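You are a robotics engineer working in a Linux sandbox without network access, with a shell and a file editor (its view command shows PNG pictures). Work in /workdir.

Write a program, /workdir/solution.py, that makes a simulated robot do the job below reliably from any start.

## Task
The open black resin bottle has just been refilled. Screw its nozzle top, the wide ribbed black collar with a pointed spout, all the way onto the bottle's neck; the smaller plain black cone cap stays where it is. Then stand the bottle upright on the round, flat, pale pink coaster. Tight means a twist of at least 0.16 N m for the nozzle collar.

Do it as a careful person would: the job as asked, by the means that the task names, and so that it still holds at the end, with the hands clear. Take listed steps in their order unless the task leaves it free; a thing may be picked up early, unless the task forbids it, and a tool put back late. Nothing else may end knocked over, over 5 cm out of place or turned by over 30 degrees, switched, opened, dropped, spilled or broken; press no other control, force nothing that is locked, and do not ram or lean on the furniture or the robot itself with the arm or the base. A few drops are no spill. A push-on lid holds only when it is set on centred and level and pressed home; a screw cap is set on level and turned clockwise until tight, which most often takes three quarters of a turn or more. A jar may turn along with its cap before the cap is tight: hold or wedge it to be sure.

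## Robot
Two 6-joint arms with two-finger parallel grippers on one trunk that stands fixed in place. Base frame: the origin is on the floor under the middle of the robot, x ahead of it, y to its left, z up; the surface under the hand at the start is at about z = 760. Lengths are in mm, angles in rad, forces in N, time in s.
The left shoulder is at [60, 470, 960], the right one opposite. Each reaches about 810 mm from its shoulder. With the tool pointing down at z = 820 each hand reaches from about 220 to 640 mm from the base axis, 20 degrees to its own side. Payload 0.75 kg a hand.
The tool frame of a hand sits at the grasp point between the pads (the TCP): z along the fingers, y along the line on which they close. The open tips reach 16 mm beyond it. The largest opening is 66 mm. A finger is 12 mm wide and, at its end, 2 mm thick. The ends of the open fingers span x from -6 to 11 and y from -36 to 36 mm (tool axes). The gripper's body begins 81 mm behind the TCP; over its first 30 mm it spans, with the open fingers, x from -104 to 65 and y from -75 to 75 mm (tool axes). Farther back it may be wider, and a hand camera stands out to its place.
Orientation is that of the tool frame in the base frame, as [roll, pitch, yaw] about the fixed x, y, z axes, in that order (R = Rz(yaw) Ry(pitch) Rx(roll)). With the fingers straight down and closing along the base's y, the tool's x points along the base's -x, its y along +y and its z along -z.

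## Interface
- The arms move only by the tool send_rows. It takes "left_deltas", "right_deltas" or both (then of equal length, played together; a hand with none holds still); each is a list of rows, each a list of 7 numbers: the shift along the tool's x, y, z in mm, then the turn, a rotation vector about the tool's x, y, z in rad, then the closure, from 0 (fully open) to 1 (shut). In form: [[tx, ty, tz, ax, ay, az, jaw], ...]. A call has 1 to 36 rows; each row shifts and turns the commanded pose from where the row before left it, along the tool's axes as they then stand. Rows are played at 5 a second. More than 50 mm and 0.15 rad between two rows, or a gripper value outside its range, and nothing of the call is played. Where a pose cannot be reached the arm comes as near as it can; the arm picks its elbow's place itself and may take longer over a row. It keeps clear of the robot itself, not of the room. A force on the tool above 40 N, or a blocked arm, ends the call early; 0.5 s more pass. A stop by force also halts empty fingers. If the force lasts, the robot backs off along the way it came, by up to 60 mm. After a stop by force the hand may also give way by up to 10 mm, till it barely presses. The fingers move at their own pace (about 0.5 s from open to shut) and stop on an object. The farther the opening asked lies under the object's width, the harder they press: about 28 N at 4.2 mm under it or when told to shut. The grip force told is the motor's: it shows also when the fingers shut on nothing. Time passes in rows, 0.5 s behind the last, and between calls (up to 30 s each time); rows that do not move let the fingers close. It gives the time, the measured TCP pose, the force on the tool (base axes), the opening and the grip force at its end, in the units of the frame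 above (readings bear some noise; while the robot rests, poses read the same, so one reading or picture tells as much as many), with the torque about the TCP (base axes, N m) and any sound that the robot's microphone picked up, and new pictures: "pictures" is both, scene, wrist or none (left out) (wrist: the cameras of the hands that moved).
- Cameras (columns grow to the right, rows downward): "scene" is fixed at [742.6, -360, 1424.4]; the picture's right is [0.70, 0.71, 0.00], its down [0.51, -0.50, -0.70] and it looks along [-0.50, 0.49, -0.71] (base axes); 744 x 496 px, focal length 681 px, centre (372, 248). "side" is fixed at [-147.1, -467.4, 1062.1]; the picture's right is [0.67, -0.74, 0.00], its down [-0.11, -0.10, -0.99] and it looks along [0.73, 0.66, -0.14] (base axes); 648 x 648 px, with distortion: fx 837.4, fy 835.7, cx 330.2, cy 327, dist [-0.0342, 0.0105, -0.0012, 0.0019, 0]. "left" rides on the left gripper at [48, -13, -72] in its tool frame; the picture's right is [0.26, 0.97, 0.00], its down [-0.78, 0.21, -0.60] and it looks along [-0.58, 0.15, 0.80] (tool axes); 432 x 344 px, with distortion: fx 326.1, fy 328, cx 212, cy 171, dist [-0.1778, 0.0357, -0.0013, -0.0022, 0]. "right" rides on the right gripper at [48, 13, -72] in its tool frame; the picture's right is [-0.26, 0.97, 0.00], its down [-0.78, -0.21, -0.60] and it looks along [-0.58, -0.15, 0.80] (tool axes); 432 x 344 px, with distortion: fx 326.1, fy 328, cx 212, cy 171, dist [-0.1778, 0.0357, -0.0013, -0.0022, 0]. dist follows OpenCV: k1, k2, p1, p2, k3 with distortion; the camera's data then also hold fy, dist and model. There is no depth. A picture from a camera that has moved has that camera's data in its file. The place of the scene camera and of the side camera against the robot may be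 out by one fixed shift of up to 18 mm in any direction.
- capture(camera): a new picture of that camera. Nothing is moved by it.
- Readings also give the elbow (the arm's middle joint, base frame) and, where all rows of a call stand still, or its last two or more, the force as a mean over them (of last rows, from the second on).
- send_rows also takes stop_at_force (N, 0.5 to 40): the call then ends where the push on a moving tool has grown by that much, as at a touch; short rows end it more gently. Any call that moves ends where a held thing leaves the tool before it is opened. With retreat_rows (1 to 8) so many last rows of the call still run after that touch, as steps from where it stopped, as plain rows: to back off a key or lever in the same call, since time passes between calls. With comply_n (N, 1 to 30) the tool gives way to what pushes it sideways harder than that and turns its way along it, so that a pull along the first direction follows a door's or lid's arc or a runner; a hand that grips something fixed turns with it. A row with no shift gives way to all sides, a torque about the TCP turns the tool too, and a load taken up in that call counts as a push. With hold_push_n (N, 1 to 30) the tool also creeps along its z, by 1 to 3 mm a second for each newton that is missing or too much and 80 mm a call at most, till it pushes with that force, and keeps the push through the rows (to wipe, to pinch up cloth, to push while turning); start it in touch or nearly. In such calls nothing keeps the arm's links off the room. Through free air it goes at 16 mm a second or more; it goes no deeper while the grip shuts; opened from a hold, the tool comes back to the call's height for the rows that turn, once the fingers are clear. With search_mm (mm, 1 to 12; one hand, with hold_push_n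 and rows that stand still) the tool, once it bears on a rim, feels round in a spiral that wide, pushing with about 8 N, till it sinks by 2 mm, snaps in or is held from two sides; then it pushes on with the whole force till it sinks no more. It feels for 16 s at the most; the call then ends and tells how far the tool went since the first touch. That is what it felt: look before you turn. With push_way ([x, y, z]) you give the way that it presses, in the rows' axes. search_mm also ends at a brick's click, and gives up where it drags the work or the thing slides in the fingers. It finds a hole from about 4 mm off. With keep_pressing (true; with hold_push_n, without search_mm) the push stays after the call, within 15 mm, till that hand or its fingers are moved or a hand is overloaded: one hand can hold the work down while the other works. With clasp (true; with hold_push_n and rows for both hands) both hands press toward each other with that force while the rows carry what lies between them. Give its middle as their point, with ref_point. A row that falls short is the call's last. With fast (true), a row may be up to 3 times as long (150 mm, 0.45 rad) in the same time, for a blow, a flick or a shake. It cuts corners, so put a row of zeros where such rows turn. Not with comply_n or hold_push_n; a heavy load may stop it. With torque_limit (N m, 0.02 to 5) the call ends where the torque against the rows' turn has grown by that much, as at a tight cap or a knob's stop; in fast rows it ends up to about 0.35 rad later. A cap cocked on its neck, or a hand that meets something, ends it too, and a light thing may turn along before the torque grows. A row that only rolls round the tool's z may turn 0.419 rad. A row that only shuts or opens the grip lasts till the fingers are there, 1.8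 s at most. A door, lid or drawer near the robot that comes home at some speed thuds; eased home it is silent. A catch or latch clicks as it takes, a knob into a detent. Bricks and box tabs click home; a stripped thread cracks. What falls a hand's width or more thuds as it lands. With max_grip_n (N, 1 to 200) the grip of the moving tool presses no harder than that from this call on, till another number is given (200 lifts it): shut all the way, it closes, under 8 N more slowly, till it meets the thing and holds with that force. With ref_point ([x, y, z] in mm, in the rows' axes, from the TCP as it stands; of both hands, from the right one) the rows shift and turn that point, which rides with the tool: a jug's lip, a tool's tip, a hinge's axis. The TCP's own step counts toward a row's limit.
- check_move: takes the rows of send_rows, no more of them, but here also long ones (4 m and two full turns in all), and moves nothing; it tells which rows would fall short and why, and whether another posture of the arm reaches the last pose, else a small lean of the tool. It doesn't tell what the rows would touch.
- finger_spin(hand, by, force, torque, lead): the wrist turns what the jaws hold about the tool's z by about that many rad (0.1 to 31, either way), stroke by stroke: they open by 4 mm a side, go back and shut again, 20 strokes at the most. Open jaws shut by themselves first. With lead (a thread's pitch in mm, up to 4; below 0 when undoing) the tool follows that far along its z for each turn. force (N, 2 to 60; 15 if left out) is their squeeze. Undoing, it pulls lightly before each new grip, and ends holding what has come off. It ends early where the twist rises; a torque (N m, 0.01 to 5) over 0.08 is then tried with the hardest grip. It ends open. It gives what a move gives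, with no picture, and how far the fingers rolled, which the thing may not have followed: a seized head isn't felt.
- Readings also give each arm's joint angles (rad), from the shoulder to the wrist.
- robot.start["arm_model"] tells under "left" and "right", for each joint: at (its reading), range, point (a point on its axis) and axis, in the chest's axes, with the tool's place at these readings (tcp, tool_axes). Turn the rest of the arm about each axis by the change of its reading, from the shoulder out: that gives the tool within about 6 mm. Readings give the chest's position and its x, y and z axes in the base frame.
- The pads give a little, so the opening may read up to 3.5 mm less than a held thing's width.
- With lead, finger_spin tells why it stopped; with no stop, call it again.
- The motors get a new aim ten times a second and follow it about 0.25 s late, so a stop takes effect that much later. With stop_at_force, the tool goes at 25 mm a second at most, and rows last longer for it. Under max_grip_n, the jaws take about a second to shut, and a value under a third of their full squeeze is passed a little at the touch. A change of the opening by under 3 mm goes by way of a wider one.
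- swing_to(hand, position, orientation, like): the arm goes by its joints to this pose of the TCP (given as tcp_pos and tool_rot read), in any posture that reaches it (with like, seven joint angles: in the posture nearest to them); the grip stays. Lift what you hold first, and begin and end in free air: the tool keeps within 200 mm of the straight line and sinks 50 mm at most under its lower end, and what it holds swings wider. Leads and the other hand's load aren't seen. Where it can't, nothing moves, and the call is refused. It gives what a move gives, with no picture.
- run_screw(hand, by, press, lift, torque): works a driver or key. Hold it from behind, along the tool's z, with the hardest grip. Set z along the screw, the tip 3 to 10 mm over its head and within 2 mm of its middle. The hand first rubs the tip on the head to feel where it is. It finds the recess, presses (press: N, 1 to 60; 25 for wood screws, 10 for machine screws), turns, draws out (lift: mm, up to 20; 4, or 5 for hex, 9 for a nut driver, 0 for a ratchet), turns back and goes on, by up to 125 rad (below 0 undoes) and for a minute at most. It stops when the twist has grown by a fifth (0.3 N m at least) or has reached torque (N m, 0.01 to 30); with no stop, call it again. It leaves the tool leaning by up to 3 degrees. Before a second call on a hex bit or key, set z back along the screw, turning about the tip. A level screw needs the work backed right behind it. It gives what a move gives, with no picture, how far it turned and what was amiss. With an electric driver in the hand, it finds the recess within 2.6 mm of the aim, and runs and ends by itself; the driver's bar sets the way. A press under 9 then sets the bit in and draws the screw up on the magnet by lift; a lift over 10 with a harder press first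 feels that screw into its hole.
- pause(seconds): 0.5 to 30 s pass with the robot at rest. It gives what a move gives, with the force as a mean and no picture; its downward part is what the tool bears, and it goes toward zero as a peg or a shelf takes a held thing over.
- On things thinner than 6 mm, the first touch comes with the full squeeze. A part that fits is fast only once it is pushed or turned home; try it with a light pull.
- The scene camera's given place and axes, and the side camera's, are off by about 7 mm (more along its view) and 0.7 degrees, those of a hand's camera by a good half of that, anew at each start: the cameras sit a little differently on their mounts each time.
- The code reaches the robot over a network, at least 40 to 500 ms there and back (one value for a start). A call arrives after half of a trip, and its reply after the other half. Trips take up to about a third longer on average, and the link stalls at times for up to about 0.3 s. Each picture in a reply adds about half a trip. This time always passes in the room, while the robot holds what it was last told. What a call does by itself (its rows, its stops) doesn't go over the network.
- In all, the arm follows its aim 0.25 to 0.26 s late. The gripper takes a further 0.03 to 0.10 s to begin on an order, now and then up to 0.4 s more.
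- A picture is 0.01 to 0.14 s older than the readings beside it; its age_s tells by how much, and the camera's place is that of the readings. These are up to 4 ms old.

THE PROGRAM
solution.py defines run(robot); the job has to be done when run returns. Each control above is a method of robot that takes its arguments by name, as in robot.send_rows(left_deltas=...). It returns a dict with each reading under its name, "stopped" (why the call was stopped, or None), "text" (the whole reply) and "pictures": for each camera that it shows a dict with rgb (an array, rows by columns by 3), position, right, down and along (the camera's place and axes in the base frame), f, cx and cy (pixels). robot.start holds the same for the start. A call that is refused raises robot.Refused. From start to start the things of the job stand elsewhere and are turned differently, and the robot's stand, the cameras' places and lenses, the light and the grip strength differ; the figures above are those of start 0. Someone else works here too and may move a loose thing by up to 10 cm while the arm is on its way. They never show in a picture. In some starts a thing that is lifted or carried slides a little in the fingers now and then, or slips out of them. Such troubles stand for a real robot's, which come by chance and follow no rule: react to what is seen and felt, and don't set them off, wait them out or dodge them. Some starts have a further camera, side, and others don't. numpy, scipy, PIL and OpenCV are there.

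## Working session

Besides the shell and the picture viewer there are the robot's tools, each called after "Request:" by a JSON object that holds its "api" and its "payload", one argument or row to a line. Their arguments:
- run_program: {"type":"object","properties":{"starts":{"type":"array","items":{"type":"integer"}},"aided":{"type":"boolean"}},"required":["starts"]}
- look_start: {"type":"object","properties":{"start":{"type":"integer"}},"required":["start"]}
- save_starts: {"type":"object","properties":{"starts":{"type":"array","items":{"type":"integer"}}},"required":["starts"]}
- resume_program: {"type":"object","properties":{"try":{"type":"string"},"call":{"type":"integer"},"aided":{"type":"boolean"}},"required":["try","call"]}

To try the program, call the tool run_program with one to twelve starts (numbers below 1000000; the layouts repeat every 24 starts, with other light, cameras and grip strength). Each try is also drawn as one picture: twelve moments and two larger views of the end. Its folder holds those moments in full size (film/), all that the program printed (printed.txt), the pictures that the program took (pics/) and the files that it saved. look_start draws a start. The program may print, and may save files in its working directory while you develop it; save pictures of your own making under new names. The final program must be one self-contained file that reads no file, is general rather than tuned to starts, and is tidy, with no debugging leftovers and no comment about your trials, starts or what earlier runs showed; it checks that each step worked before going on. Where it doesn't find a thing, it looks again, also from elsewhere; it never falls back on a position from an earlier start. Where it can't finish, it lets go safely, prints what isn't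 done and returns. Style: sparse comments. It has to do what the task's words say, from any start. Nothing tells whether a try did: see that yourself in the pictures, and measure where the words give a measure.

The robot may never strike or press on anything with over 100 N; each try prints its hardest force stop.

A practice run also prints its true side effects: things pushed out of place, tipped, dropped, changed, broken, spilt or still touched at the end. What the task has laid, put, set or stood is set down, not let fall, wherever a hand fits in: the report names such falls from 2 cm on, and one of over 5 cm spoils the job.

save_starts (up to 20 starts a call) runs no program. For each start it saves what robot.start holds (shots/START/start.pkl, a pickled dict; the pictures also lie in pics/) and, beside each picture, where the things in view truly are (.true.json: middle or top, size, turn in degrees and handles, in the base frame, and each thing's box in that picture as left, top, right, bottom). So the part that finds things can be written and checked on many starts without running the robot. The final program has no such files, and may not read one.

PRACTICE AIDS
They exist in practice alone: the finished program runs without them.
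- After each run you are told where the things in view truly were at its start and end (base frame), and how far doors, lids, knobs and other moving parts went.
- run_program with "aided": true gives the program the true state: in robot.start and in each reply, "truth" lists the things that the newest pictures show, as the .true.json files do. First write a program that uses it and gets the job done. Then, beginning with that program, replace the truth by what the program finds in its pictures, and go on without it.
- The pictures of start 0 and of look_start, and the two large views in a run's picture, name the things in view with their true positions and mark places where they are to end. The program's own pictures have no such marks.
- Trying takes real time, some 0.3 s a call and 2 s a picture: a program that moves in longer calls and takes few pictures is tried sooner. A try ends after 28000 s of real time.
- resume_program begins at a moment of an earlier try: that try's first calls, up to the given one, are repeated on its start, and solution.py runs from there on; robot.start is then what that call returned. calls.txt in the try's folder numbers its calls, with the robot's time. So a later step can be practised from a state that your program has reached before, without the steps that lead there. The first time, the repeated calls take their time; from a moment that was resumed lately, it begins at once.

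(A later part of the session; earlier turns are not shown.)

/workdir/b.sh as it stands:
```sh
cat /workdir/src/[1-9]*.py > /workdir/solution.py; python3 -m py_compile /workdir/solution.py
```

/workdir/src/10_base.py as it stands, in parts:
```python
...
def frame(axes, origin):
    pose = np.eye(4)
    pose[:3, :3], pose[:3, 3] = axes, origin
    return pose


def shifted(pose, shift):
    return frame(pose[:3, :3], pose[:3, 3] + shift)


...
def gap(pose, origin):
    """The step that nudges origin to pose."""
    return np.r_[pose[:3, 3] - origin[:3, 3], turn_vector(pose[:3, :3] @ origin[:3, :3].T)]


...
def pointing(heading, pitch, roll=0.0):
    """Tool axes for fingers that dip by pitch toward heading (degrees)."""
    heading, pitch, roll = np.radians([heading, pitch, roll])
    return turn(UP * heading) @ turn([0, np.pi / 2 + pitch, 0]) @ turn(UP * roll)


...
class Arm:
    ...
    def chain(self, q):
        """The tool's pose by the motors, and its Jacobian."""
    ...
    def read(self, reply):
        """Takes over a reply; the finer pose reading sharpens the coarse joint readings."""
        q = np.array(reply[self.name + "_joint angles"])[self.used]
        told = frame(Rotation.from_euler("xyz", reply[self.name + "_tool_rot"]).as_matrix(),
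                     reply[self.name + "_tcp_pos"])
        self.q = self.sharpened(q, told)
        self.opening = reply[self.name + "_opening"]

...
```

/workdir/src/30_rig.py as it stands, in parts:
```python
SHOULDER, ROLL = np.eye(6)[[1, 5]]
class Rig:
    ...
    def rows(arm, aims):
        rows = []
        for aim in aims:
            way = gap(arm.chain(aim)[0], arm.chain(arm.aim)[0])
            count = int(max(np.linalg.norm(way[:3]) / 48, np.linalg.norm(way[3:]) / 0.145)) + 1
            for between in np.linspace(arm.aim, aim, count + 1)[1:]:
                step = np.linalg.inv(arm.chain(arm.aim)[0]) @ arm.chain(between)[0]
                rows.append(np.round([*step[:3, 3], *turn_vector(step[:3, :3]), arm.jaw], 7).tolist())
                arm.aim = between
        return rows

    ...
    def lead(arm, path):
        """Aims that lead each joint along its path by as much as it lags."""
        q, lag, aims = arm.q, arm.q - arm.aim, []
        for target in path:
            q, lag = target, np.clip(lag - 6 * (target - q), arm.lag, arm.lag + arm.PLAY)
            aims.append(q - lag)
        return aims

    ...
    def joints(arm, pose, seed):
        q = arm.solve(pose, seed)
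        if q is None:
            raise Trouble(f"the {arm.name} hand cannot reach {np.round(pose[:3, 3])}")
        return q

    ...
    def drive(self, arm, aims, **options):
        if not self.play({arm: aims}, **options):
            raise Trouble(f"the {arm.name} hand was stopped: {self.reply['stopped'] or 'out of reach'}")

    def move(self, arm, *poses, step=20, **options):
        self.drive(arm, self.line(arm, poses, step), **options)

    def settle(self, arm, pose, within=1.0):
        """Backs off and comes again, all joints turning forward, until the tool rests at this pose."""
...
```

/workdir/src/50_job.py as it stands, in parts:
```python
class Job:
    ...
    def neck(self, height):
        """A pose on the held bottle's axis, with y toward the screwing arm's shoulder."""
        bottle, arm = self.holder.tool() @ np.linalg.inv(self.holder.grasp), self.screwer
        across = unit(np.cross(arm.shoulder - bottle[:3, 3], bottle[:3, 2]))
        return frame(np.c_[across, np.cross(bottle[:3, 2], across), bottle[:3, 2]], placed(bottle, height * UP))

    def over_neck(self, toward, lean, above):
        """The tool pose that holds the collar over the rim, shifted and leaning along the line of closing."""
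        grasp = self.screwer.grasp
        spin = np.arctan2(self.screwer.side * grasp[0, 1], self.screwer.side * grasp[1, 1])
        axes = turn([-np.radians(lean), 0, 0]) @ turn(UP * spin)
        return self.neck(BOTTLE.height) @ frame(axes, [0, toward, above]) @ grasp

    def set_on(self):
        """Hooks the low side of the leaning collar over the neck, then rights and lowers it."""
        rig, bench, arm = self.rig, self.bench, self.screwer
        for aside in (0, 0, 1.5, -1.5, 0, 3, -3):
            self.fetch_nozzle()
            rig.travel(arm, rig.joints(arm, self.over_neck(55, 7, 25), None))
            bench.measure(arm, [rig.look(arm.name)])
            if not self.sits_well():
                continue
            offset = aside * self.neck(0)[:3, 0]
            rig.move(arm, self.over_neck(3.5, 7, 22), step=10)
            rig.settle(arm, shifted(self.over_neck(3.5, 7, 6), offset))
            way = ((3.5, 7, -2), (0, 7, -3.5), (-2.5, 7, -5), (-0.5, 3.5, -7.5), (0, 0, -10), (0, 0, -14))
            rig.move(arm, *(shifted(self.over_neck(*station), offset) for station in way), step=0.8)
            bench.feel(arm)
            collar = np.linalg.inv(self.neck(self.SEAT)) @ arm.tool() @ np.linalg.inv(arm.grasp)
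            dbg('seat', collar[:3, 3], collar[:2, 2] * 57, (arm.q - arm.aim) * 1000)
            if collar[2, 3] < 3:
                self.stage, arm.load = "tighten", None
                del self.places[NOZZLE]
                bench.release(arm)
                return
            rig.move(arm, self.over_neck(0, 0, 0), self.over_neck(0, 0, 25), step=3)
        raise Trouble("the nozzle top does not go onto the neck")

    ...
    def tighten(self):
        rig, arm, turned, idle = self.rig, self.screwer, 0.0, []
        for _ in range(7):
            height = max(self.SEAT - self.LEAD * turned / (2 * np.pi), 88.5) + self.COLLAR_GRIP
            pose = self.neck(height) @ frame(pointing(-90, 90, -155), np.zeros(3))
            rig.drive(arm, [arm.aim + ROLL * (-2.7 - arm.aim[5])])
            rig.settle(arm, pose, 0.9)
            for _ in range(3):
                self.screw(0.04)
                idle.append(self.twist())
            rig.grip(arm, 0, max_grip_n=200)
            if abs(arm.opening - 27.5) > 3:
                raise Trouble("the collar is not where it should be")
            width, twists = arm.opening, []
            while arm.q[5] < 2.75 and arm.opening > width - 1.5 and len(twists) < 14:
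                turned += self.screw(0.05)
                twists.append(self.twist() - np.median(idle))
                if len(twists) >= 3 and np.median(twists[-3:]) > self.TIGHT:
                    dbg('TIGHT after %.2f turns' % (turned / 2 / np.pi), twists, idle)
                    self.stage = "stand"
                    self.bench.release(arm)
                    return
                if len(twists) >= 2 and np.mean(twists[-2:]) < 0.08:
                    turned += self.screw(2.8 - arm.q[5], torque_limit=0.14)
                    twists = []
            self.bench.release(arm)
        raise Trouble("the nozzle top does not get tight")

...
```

```bash
cd /workdir; cut -c1-220 runs/014_start5/printed.txt | head -160
```

```text
  #1 TRUE resin bottle [495.0, 65.0, 811.0] -63.0 0 [760.0, 863.0]
  #1 TRUE resin coaster [405.0, 242.0, 763.0] 62.0 0 [760.0, 766.0]
  #1 TRUE nozzle collar [450.0, -20.0, 794.0] -90.0 0 [760.0, 828.0]
#18 ties [7, 7]
#18 search bottle 6.223087097778104 (array([488.64,  66.5 , 760.  ]), array([-0., -0.,  1.]), array([0.91, 0.01, 0.93, 0.  , 0.96, 0.  , 0.57, 0.  ]))
#18 search nozzle top 6.36579863727557 (array([443.39, -18.61, 760.  ]), array([-0., -0.,  1.]), array([0.98, 0.  , 1.  , 0.  , 0.98, 0.  , 0.96, 0.  ]))
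#18 search coaster 7.733333333333333 (array([399.45, 243.7 , 760.  ]), array([-0., -0.,  1.]), array([0.52, 0.  , 0.72, 0.  , 1.  , 0.  , 0.72, 0.  ]))
#20 choose bottle 13 (np.float64(0.044929730706333555), array([ 0.75,  0.55,  2.1 ,  0.04, -0.98, -0.05]))
#26 track bottle [488.63  66.38 760.  ] [0.24 0.   0.93 0.   0.78 0.01 0.87 0.04]
#28    settle left [ 1.98 -0.04 -0.56  0.02  0.04  0.  ] [-5.44  6.32 -3.77 -5.54  0.22 -0.98]
#29    settle left [-0.47  0.05 -0.65  0.06 -0.07  0.1 ] [-2.53  6.71 -0.7   0.2  -3.67 -5.09]
#30 closed bottle 38.9 25.2
#30 work place [323. -80. 760.]
  #33 TRUE resin bottle [495.0, 65.0, 831.0] -63.0 0 [779.0, 883.0]
  #36 TRUE resin bottle [494.0, 65.0, 831.0] -63.0 0 [779.0, 883.0]
  #37 TRUE resin bottle [494.0, 65.0, 831.0] -63.0 0 [780.0, 883.0]
#37 measure bottle [ 1.85  1.83  1.9   1.84 -1.18 -1.4 ] change [ 0.52  0.45 -1.19 -0.04  0.92  0.2 ] [487.4   67.21 779.45] [ 0.58 -0.89]
#37 choose bottle 11 (np.float64(0.077912224089932), array([ 1.12,  0.6 ,  2.01,  0.04, -0.96, -0.04]))
  #38 TRUE resin bottle [329.0, -81.0, 831.0] -84.0 1 [779.0, 883.0]
  #38 TRUE nozzle collar [450.0, -21.0, 794.0] -89.0 0 [760.0, 828.0]
  #39 TRUE resin bottle [329.0, -81.0, 831.0] -85.0 1 [779.0, 883.0]
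  #41 TRUE resin bottle [329.0, -82.0, 831.0] -85.0 1 [779.0, 883.0]
#42 measure bottle [ 2.16  2.18  2.07  2.17 -0.85 -1.52] change [-1.17 -0.8   1.6   0.04 -1.17 -0.55] [322.04 -80.75 779.6 ] [0.38 1.03]
#42 choose bottle 11 (np.float64(0.06244829078954798), array([ 1.12,  0.58,  2.01,  0.04, -0.93, -0.05]))
  #43 TRUE resin bottle [329.0, -82.0, 815.0] -85.0 1 [763.0, 867.0]
  #44 TRUE resin bottle [330.0, -83.0, 812.0] -85.0 1 [760.0, 863.0]
#45    lower [322.67 -81.41 760.64] [-0.66  4.61  4.56  1.49  6.33 -1.28]
  #46 TRUE resin bottle [330.0, -83.0, 811.0] -85.0 0 [760.0, 863.0]
#50 choose bottle 11 (np.float64(0.046704258451391145), array([ 1.12,  0.59,  2.01,  0.04, -0.93, -0.05]))
#57 track bottle [323.13 -80.96 760.  ] [0.24 0.   0.91 0.   0.88 0.01 0.94 0.02]
#59    settle left [ 0.98 -0.37 -0.46  0.37  0.09  0.17] [-2.27  2.13 -0.21  2.1   6.56 -6.22]
  #60 TRUE resin bottle [331.0, -82.0, 812.0] -84.0 0 [760.0, 863.0]
#60 closed bottle 38.8 25.0
#64 measure bottle [ 2.21  2.19  2.17  2.23 -0.87 -1.65] change [-0.15 -0.03  0.03  0.01 -0.46 -0.38] [323.59 -80.8  760.13] [0.14 0.58]
#64 choose nozzle top 44 (np.float64(1.5170302845654708), array([0.86, 1.06, 0.53, 0.03, 1.53, 0.89]))
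  #66 TRUE resin bottle [330.0, -82.0, 812.0] -84.0 0 [760.0, 863.0]
#70 track nozzle top [443.49 -19.33 760.  ] [0.   0.   0.87 0.   0.89 0.02 0.74 0.  ]
#72    settle right [-1.81 -0.51 -2.18 -0.26  0.12  0.15] [ 0.24  1.74 12.95 -2.94 -7.93 -3.1 ]
#73    settle right [-0.33 -0.4  -2.88 -0.27  0.2  -0.22] [-0.41 11.11  1.48 -2.85 -1.61  0.95]
  #74 TRUE nozzle collar [450.0, -21.0, 794.0] -89.0 1 [760.0, 828.0]
#74 closed nozzle top 27.9 25.1
  #75 TRUE nozzle collar [450.0, -20.0, 819.0] -89.0 1 [785.0, 853.0]
  #76 TRUE nozzle collar [450.0, -20.0, 820.0] -89.0 1 [785.0, 854.0]
#76 measure nozzle top [0.65 0.62 0.63 0.61 0.54 0.17] change [ 0.14  0.36 -0.83  0.59  0.55  0.  ] [443.22 -18.98 785.8 ] [1.02 0.76]
  #77 TRUE nozzle collar [461.0, -8.0, 979.0] -88.0 14 [941.0, 1017.0]
  #78 TRUE nozzle collar [299.0, -129.0, 974.0] -122.0 13 [937.0, 1011.0]
  #79 TRUE nozzle collar [296.0, -129.0, 922.0] -122.0 6 [886.0, 957.0]
#80 measure nozzle top [0.65 0.62 0.64 0.63 0.62 0.49] change [-0.03 -0.51  0.36  0.25 -0.41  0.  ] [ 291.48 -124.61  888.58] [-3.91 -4.69]
  #81 TRUE nozzle collar [325.0, -87.0, 918.0] -122.0 6 [882.0, 953.0]
  #82 TRUE nozzle collar [328.0, -87.0, 903.0] -122.0 6 [867.0, 939.0]
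#82    settle right [ 1.63  0.05  0.48 -0.   -0.11  0.02] [-4.3   4.57 -1.26 -2.97 -2.36 -5.04]
  #83 TRUE nozzle collar [327.0, -88.0, 903.0] -122.0 6 [867.0, 938.0]
#83    settle right [ 0.51 -0.45  0.06  0.    0.08  0.01] [-5.63  4.1  -0.25 -0.72 -1.81 -7.37]
  #84 TRUE resin bottle [331.0, -81.0, 812.0] -84.0 1 [760.0, 863.0]
  #84 TRUE nozzle collar [331.0, -81.0, 888.0] -122.0 1 [854.0, 922.0]
#84 seat [0.01 0.19 0.35] [0.56 0.84] [-2.53 -5.19 -3.87 -3.66 11.05  1.57]
  #85 TRUE resin bottle [330.0, -82.0, 812.0] -84.0 0 [760.0, 863.0]
  #85 TRUE nozzle collar [331.0, -81.0, 888.0] -121.0 0 [854.0, 922.0]
  #87 TRUE resin bottle [323.0, -85.0, 812.0] -85.0 0 [760.0, 863.0]
  #87 TRUE nozzle collar [323.0, -85.0, 888.0] -122.0 0 [854.0, 922.0]
  #88 TRUE resin bottle [324.0, -85.0, 812.0] -85.0 0 [760.0, 863.0]
  #88 TRUE nozzle collar [324.0, -85.0, 888.0] -122.0 0 [854.0, 922.0]
#88    settle right [-0.07 -0.36  0.   -0.03 -0.14 -0.25] [-3.86  2.43  2.79 -4.09 -4.49  0.26]
#89    screw -2.64 0.04 -0.1 65.8 [ -2.49  -4.63 113.95] [-3.44  5.02  3.1   1.74 -0.57 -8.8 ]
#90    screw -2.60 0.01 -0.1 65.8 [ -2.59  -4.5  113.77] [-3.17  5.01  3.68  0.05 -1.14 -6.46]
  #91 TRUE nozzle collar [325.0, -84.0, 888.0] -122.0 0 [854.0, 922.0]
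#91    screw -2.56 0.01 -0.11 65.8 [ -2.76  -4.22 113.56] [-3.24  5.64  3.28 -0.94 -0.03 -5.38]
  #92 TRUE resin bottle [324.0, -84.0, 811.0] -85.0 0 [760.0, 863.0]
  #92 TRUE nozzle collar [325.0, -84.0, 888.0] -120.0 0 [854.0, 922.0]
  #93 TRUE resin bottle [325.0, -84.0, 811.0] -85.0 0 [760.0, 863.0]
  #93 TRUE nozzle collar [325.0, -84.0, 888.0] -123.0 0 [854.0, 922.0]
#93    screw -2.52 0.13 -0.01 26.7 [ -3.67  -3.93 112.99] [-4.52  6.59  3.93 -3.25 -0.97 -9.48]
  #94 TRUE resin bottle [325.0, -84.0, 812.0] -85.0 0 [760.0, 863.0]
  #94 TRUE nozzle collar [325.0, -84.0, 888.0] -126.0 0 [854.0, 922.0]
#94    screw -2.47 0.09 -0.11 26.7 [ -3.86  -3.61 113.  ] [ -5.05   6.37   4.17  -3.23  -1.53 -12.12]
  #95 TRUE nozzle collar [325.0, -84.0, 888.0] -129.0 0 [854.0, 922.0]
#95    screw -2.41 0.02 -0.01 26.7 [ -4.16  -3.31 112.97] [-5.65  6.8   3.45 -3.94 -0.02 -6.35]
  #96 TRUE resin bottle [327.0, -83.0, 812.0] -84.0 2 [760.0, 864.0]
  #96 TRUE nozzle collar [328.0, -81.0, 886.0] -24.0 2 [851.0, 920.0]
  #97 TRUE resin bottle [326.0, -84.0, 812.0] -84.0 1 [760.0, 864.0]
  #97 TRUE nozzle collar [326.0, -83.0, 885.0] -67.0 1 [850.0, 919.0]
#97    screw 2.80 0.06 0.07 26.7 [  1.34  -4.7  109.92] [  1.96   6.93   1.45   2.75  -9.46 -10.59]
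  #99 TRUE nozzle collar [326.0, -83.0, 885.0] -67.0 1 [851.0, 919.0]
  REFUSED send_rows row 1 steps farther than a row can; nothing moved
Traceback (most recent call last):
  File "solution.py", line 1152, in run
    try: _run(_L)
         ~~~~^^^^
  File "solution.py", line 1114, in run
    Job(robot).work()
    ~~~~~~~~~~~~~~~^^
  File "solution.py", line 1108, in work
    self.tighten()
    ~~~~~~~~~~~~^^
  File "solution.py", line 1049, in tighten
    rig.drive(arm, [arm.aim + ROLL * (-2.7 - arm.aim[5])])
    ~~~~~~~~~^^^^^^^^^^^^^^^^^^^^^^^^^^^^^^^^^^^^^^^^^^^^^
  File "solution.py", line 614, in drive
    if not self.play({arm: aims}, **options):
           ~~~~~~~~~^^^^^^^^^^^^^^^^^^^^^^^^
  File "solution.py", line 577, in play
    reply = self.take(self.robot.send_rows(**{key: own[first:first + 36] for key, own in rows.items()},
                      ~~~~~~~~~~~~~~~~~~~~^^^^^^^^^^^^^^^^^^^^^^^^^^^^^^^^^^^^^^^^^^^^^^^^^^^^^^^^^^^^^
  File "solution.py", line 1135, in call
    else: r = getattr(s.r, name)(**k)
              ~~~~~~~~~~~~~~~~~~^^^^^
Refused: row 1 steps farther than a row can; nothing moved

calls 100 real 231 cpu 44
```

View /workdir/runs/014_start5/film.png

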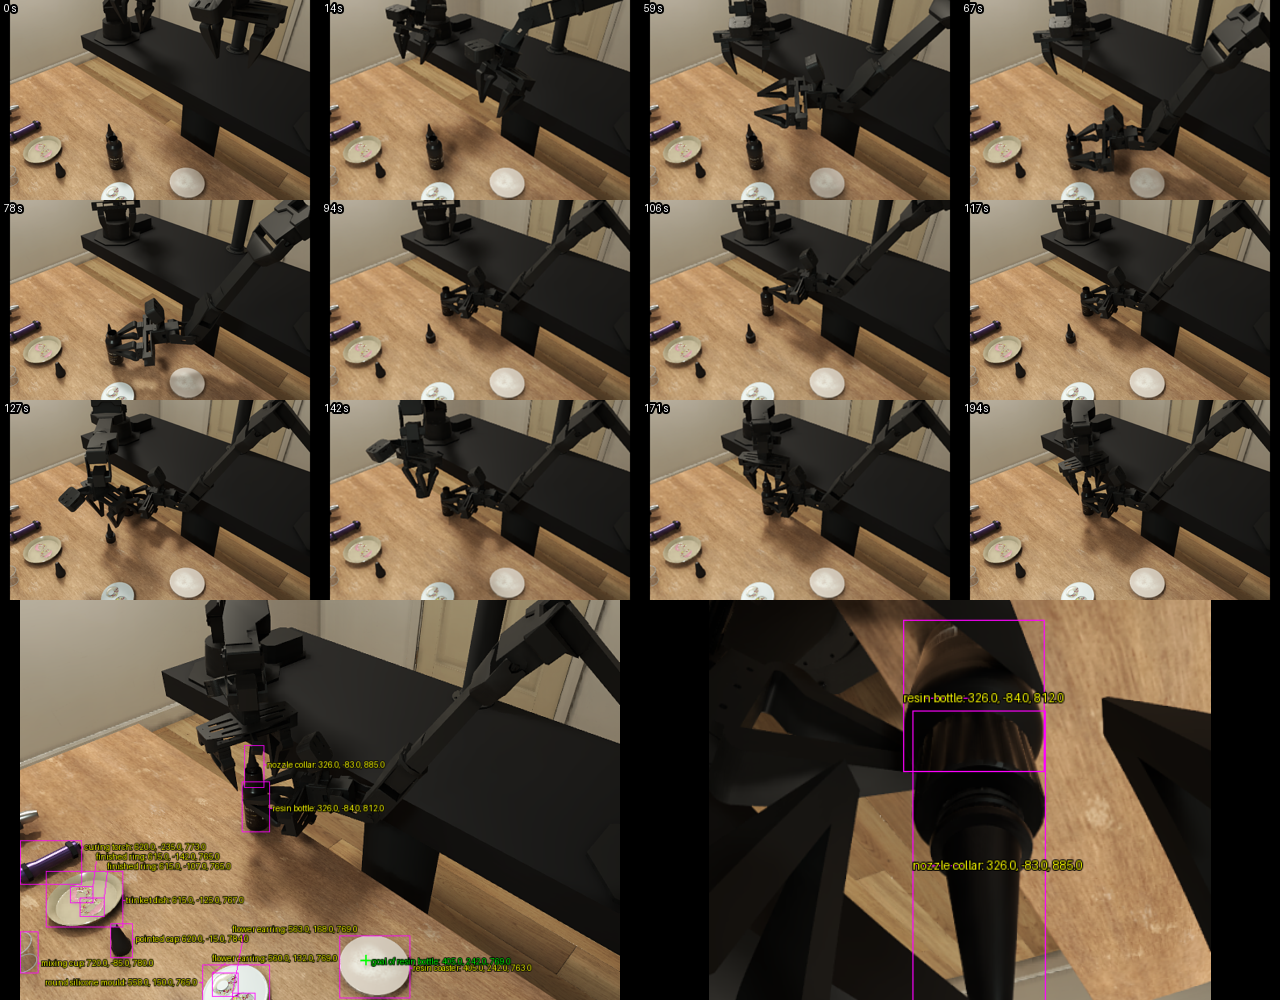

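```bash
cd /workdir; ls runs/014_start5/film; cat > dev/t15.py <<'E'
import pickle,sys,numpy as np,glob
L=pickle.load(open(glob.glob(f'/workdir/runs/{sys.argv[1]}*')[0]+'/log.pkl','rb'))
for k in range(int(sys.argv[2]),min(int(sys.argv[3]),len(L))):
    n,a,r=L[k]
    if 'left_tcp_pos' not in r: continue
    print(k,n,r['clock'],*[r[s+x] for s in('left','right') for x in('_tcp_pos','_contact_force','_joint angles')])
E
python3 dev/t15.py 014_start5 82 100; python3 - <<'E'
import cv2,glob,numpy as np
fs=sorted(glob.glob('/workdir/runs/014_start5/film/*'))
print([cv2.imread(f).shape for f in fs][:2])
ims=[cv2.imread(f) for f in fs[-4:]]
h,w=ims[0].shape[:2]
out=[cv2.resize((255*(i[int(.05*h):int(.7*h),int(.25*w):int(.7*w)]/255.)**.5).astype(np.uint8),(660,640),interpolation=cv2.INTER_CUBIC) for i in ims]
cv2.imwrite('/workdir/v/a.png',np.vstack([np.hstack(out[:2]),np.hstack(out[2:])]))
E
```

```text
00_0s.png
01_14s.png
02_59s.png
03_67s.png
04_78s.png
05_94s.png
06_106s.png
07_117s.png
08_127s.png
09_142s.png
10_171s.png
11_194s.png
82 send_rows 152.1 [330.2, -72.1, 836.6] [0.4, 0.1, 4.4] [1.121, 0.831, 0.0, 1.805, 0.045, -0.97, -0.049] [324.4, -79.9, 886.0] [2.4, 1.9, 4.1] [0.967, 0.401, 0.0, 1.614, 0.023, 0.984, 1.59]
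83 send_rows 154.6 [330.2, -72.1, 836.6] [0.7, 0.2, 4.4] [1.121, 0.831, 0.0, 1.805, 0.045, -0.97, -0.049] [323.3, -80.4, 885.6] [1.8, 1.6, 5.0] [0.967, 0.4, 0.0, 1.618, 0.026, 0.983, 1.59]
84 send_rows 162.6 [331.0, -71.6, 836.7] [0.6, 1.3, 5.2] [1.119, 0.833, 0.0, 1.805, 0.047, -0.97, -0.04] [326.3, -75.1, 870.3] [-5.1, -8.7, 10.2] [0.97, 0.506, 0.0, 1.489, 0.017, 1.121, 1.6]
85 send_rows 164.1 [330.6, -71.8, 836.7] [0.2, 0.8, 4.8] [1.121, 0.833, 0.0, 1.805, 0.045, -0.97, -0.045] [325.0, -75.8, 863.5] [-1.0, -3.3, 4.1] [0.972, 0.522, 0.0, 1.489, 0.019, 1.119, 1.6]
86 send_rows 165.5 [330.6, -71.8, 836.7] [-0.3, 0.7, 4.2] [1.121, 0.833, 0.0, 1.805, 0.045, -0.97, -0.045] [324.5, -75.5, 863.4] [-4.2, -6.2, 4.2] [0.972, 0.522, 0.0, 1.489, 0.023, 1.119, 1.6]
87 send_rows 169.0 [323.3, -75.5, 836.4] [-2.8, -1.0, 4.5] [1.131, 0.833, 0.0, 1.805, 0.038, -0.972, -0.044] [327.6, -74.7, 863.8] [0.8, 0.8, 1.8] [0.969, 0.522, 0.0, 1.485, 0.019, 1.112, -2.69]
88 send_rows 171.5 [324.3, -75.1, 836.5] [-2.3, -1.2, 4.2] [1.129, 0.833, 0.0, 1.805, 0.04, -0.972, -0.044] [326.9, -76.2, 875.1] [0.1, -0.3, 3.3] [0.969, 0.506, 0.0, 1.471, 0.016, 1.152, -2.676]
89 send_rows 172.4 [324.4, -75.0, 836.5] [-1.9, -0.7, 4.7] [1.129, 0.833, 0.0, 1.805, 0.04, -0.972, -0.044] [325.2, -76.4, 873.8] [-2.8, -4.4, 1.1] [0.969, 0.51, 0.0, 1.471, 0.023, 1.155, -2.646]
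90 send_rows 173.3 [324.5, -75.0, 836.5] [-3.0, -1.1, 4.3] [1.129, 0.833, 0.0, 1.805, 0.04, -0.972, -0.044] [325.3, -76.6, 873.6] [1.4, 1.7, 3.2] [0.969, 0.51, 0.0, 1.471, 0.021, 1.155, -2.602]
91 send_rows 174.1 [324.6, -74.9, 836.5] [-2.3, -0.8, 4.1] [1.129, 0.833, 0.0, 1.805, 0.04, -0.972, -0.044] [325.4, -76.8, 873.4] [0.8, -0.8, 3.7] [0.969, 0.51, 0.0, 1.471, 0.019, 1.155, -2.562]
92 send_rows 175.8 [324.7, -74.8, 836.4] [-1.9, -1.0, 4.5] [1.129, 0.833, 0.0, 1.805, 0.04, -0.972, -0.045] [326.0, -77.3, 872.7] [-0.7, -0.2, 4.6] [0.969, 0.51, 0.0, 1.471, 0.016, 1.155, -2.559]
93 send_rows 176.7 [324.8, -74.8, 836.4] [-2.0, -0.4, 4.6] [1.129, 0.833, 0.0, 1.805, 0.04, -0.972, -0.044] [326.2, -77.5, 872.7] [2.8, 2.2, 6.3] [0.969, 0.51, 0.0, 1.471, 0.017, 1.155, -2.515]
94 send_rows 177.6 [325.0, -74.5, 836.4] [-2.1, -0.2, 3.6] [1.129, 0.833, 0.0, 1.805, 0.04, -0.972, -0.044] [326.4, -77.6, 872.7] [-2.4, -4.9, 4.4] [0.967, 0.51, 0.0, 1.471, 0.017, 1.155, -2.468]
95 send_rows 178.5 [325.2, -74.4, 836.4] [-2.2, 0.5, 4.6] [1.129, 0.833, 0.0, 1.805, 0.04, -0.972, -0.044] [326.7, -77.9, 872.7] [0.5, -2.0, 4.2] [0.967, 0.511, 0.0, 1.471, 0.016, 1.155, -2.412]
96 send_rows 188.5 [327.6, -73.6, 836.7] [-1.3, -0.2, 3.3] [1.126, 0.833, 0.0, 1.805, 0.044, -0.972, -0.038] [321.8, -72.9, 870.6] [-4.0, -1.7, 2.2] [0.977, 0.518, 0.0, 1.468, 0.026, 1.152, 2.047]
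97 send_rows 190.3 [326.0, -74.4, 836.9] [-0.7, -1.6, 3.0] [1.127, 0.833, 0.0, 1.805, 0.042, -0.972, -0.038] [323.9, -73.6, 870.1] [-4.2, -2.7, -0.1] [0.974, 0.518, 0.0, 1.47, 0.023, 1.147, 2.796]
98 send_rows 191.9 [326.1, -74.4, 836.9] [-2.3, -0.8, 4.9] [1.127, 0.833, 0.0, 1.805, 0.042, -0.972, -0.04] [324.6, -75.1, 869.7] [-0.3, -0.3, 2.0] [0.972, 0.518, 0.0, 1.47, 0.023, 1.15, 2.8]
99 send_rows 193.3 [326.2, -74.3, 836.9] [-1.5, -0.4, 4.9] [1.127, 0.833, 0.0, 1.805, 0.042, -0.972, -0.04] [324.0, -76.5, 868.5] [-1.6, -0.2, 2.5] [0.972, 0.518, 0.0, 1.473, 0.023, 1.152, 2.803]
[(400, 640, 3), (400, 640, 3)]
```

View /workdir/v/a.png

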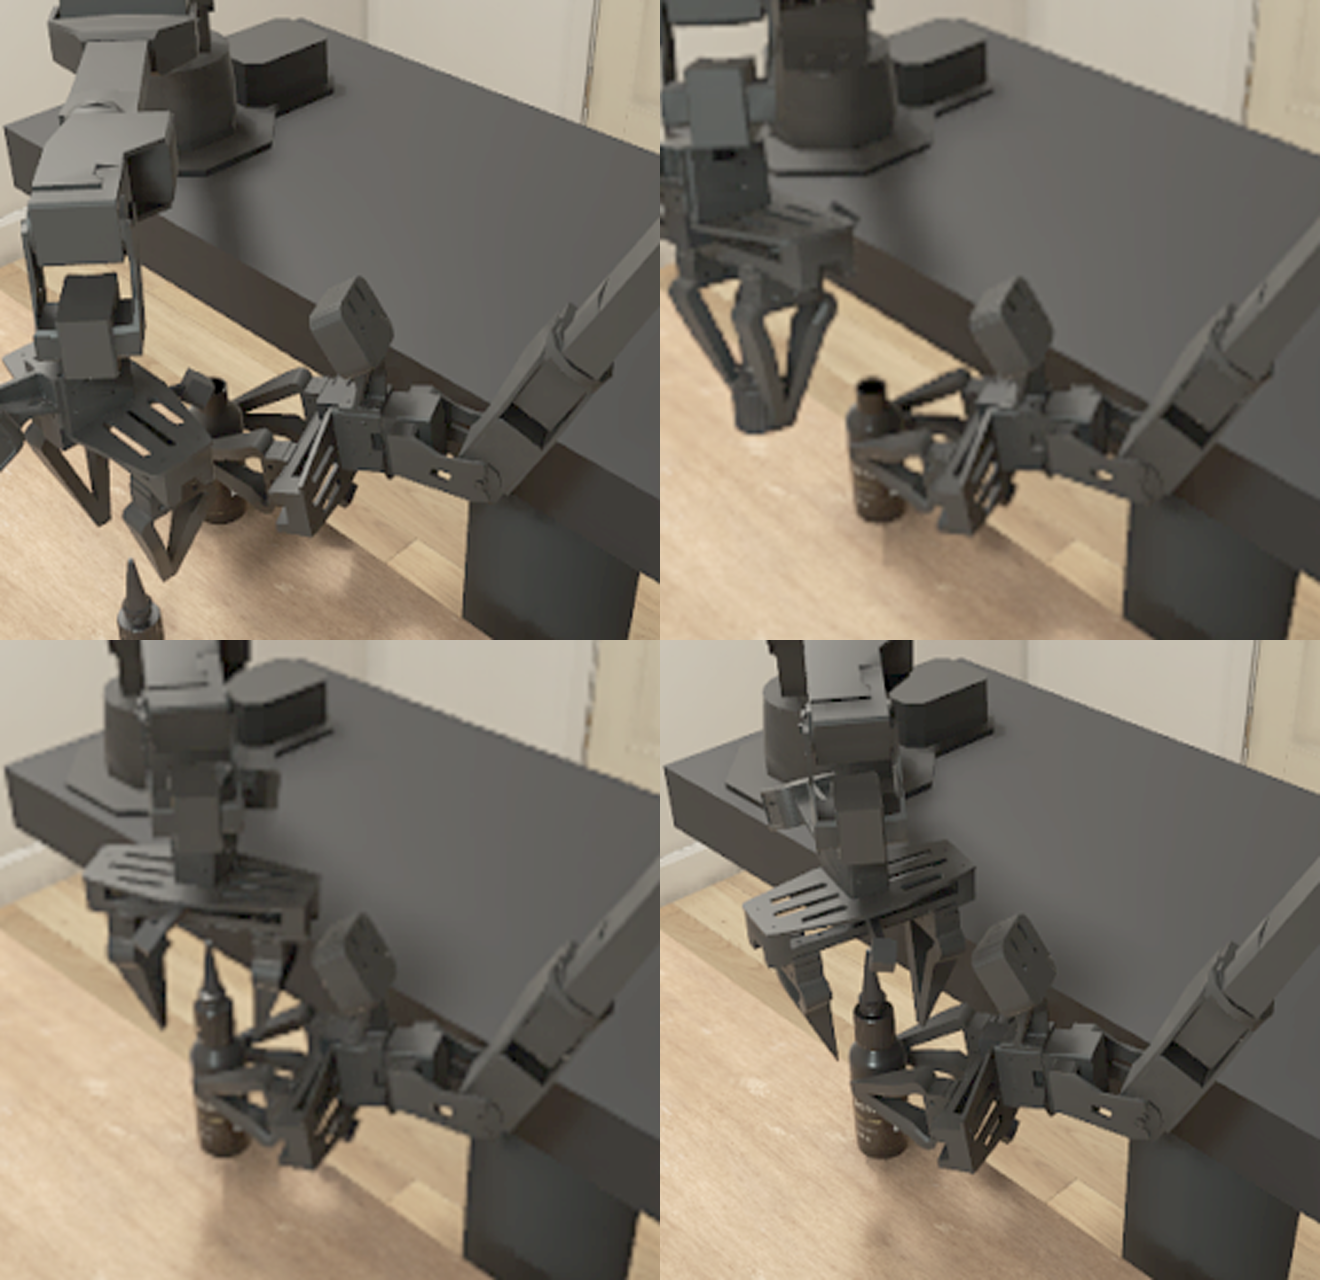

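```bash
cd /workdir; python3 - <<'E'
p='src/30_rig.py';s=open(p).read()
s=s.replace("""            way = gap(arm.chain(aim)[0], arm.chain(arm.aim)[0])
            count = int(max(np.linalg.norm(way[:3]) / 48, np.linalg.norm(way[3:]) / 0.145)) + 1
""","""            way = arm.chain((aim + arm.aim) / 2)[1] @ (aim - arm.aim)
            count = int(max(np.linalg.norm(way[:3]) / 46, np.linalg.norm(way[3:]) / 0.14)) + 1
""")
open(p,'w').write(s)
p='src/50_job.py';s=open(p).read()
s=s.replace('''    def over_neck(self, toward, lean, above):''','''    def over_neck(self, aside, toward, lean, above):''')
s=s.replace("frame(axes, [0, toward, above])","frame(axes, [aside * self.screwer.side, toward, above])")
s=s.replace("self.over_neck(55, 7, 25)","self.over_neck(40, 3.5, 7, 22)")
s=s.replace("""            offset = aside * self.neck(0)[:3, 0]
            rig.move(arm, self.over_neck(3.5, 7, 22), step=10)
            rig.settle(arm, shifted(self.over_neck(3.5, 7, 6), offset))
""","""            rig.move(arm, self.over_neck(aside, 3.5, 7, 22), step=10)
            rig.settle(arm, self.over_neck(aside, 3.5, 7, 6))
""")
s=s.replace("shifted(self.over_neck(*station), offset) for","self.over_neck(aside, *station) for")
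s=s.replace("self.over_neck(0, 0, 0), self.over_neck(0, 0, 25)","self.over_neck(0, 0, 0, 0), self.over_neck(0, 0, 0, 22)")
s=s.replace("""            pose = self.neck(height) @ frame(pointing(-90, 90, -155), np.zeros(3))
            rig.drive(arm, [arm.aim + ROLL * (-2.7 - arm.aim[5])])
            rig.settle(arm, pose, 0.9)
""","""            over = rig.joints(arm, self.neck(height + 15) @ frame(pointing(-90, 90, -155), np.zeros(3)), None)
            rig.drive(arm, rig.lead(arm, [np.r_[over[:5], arm.q[5]]] * 3 + [over]))
            rig.settle(arm, self.neck(height) @ frame(pointing(-90, 90, -155), np.zeros(3)), 0.9)
""")
open(p,'w').write(s)
E
sh b.sh
```

```text
(no output)
```

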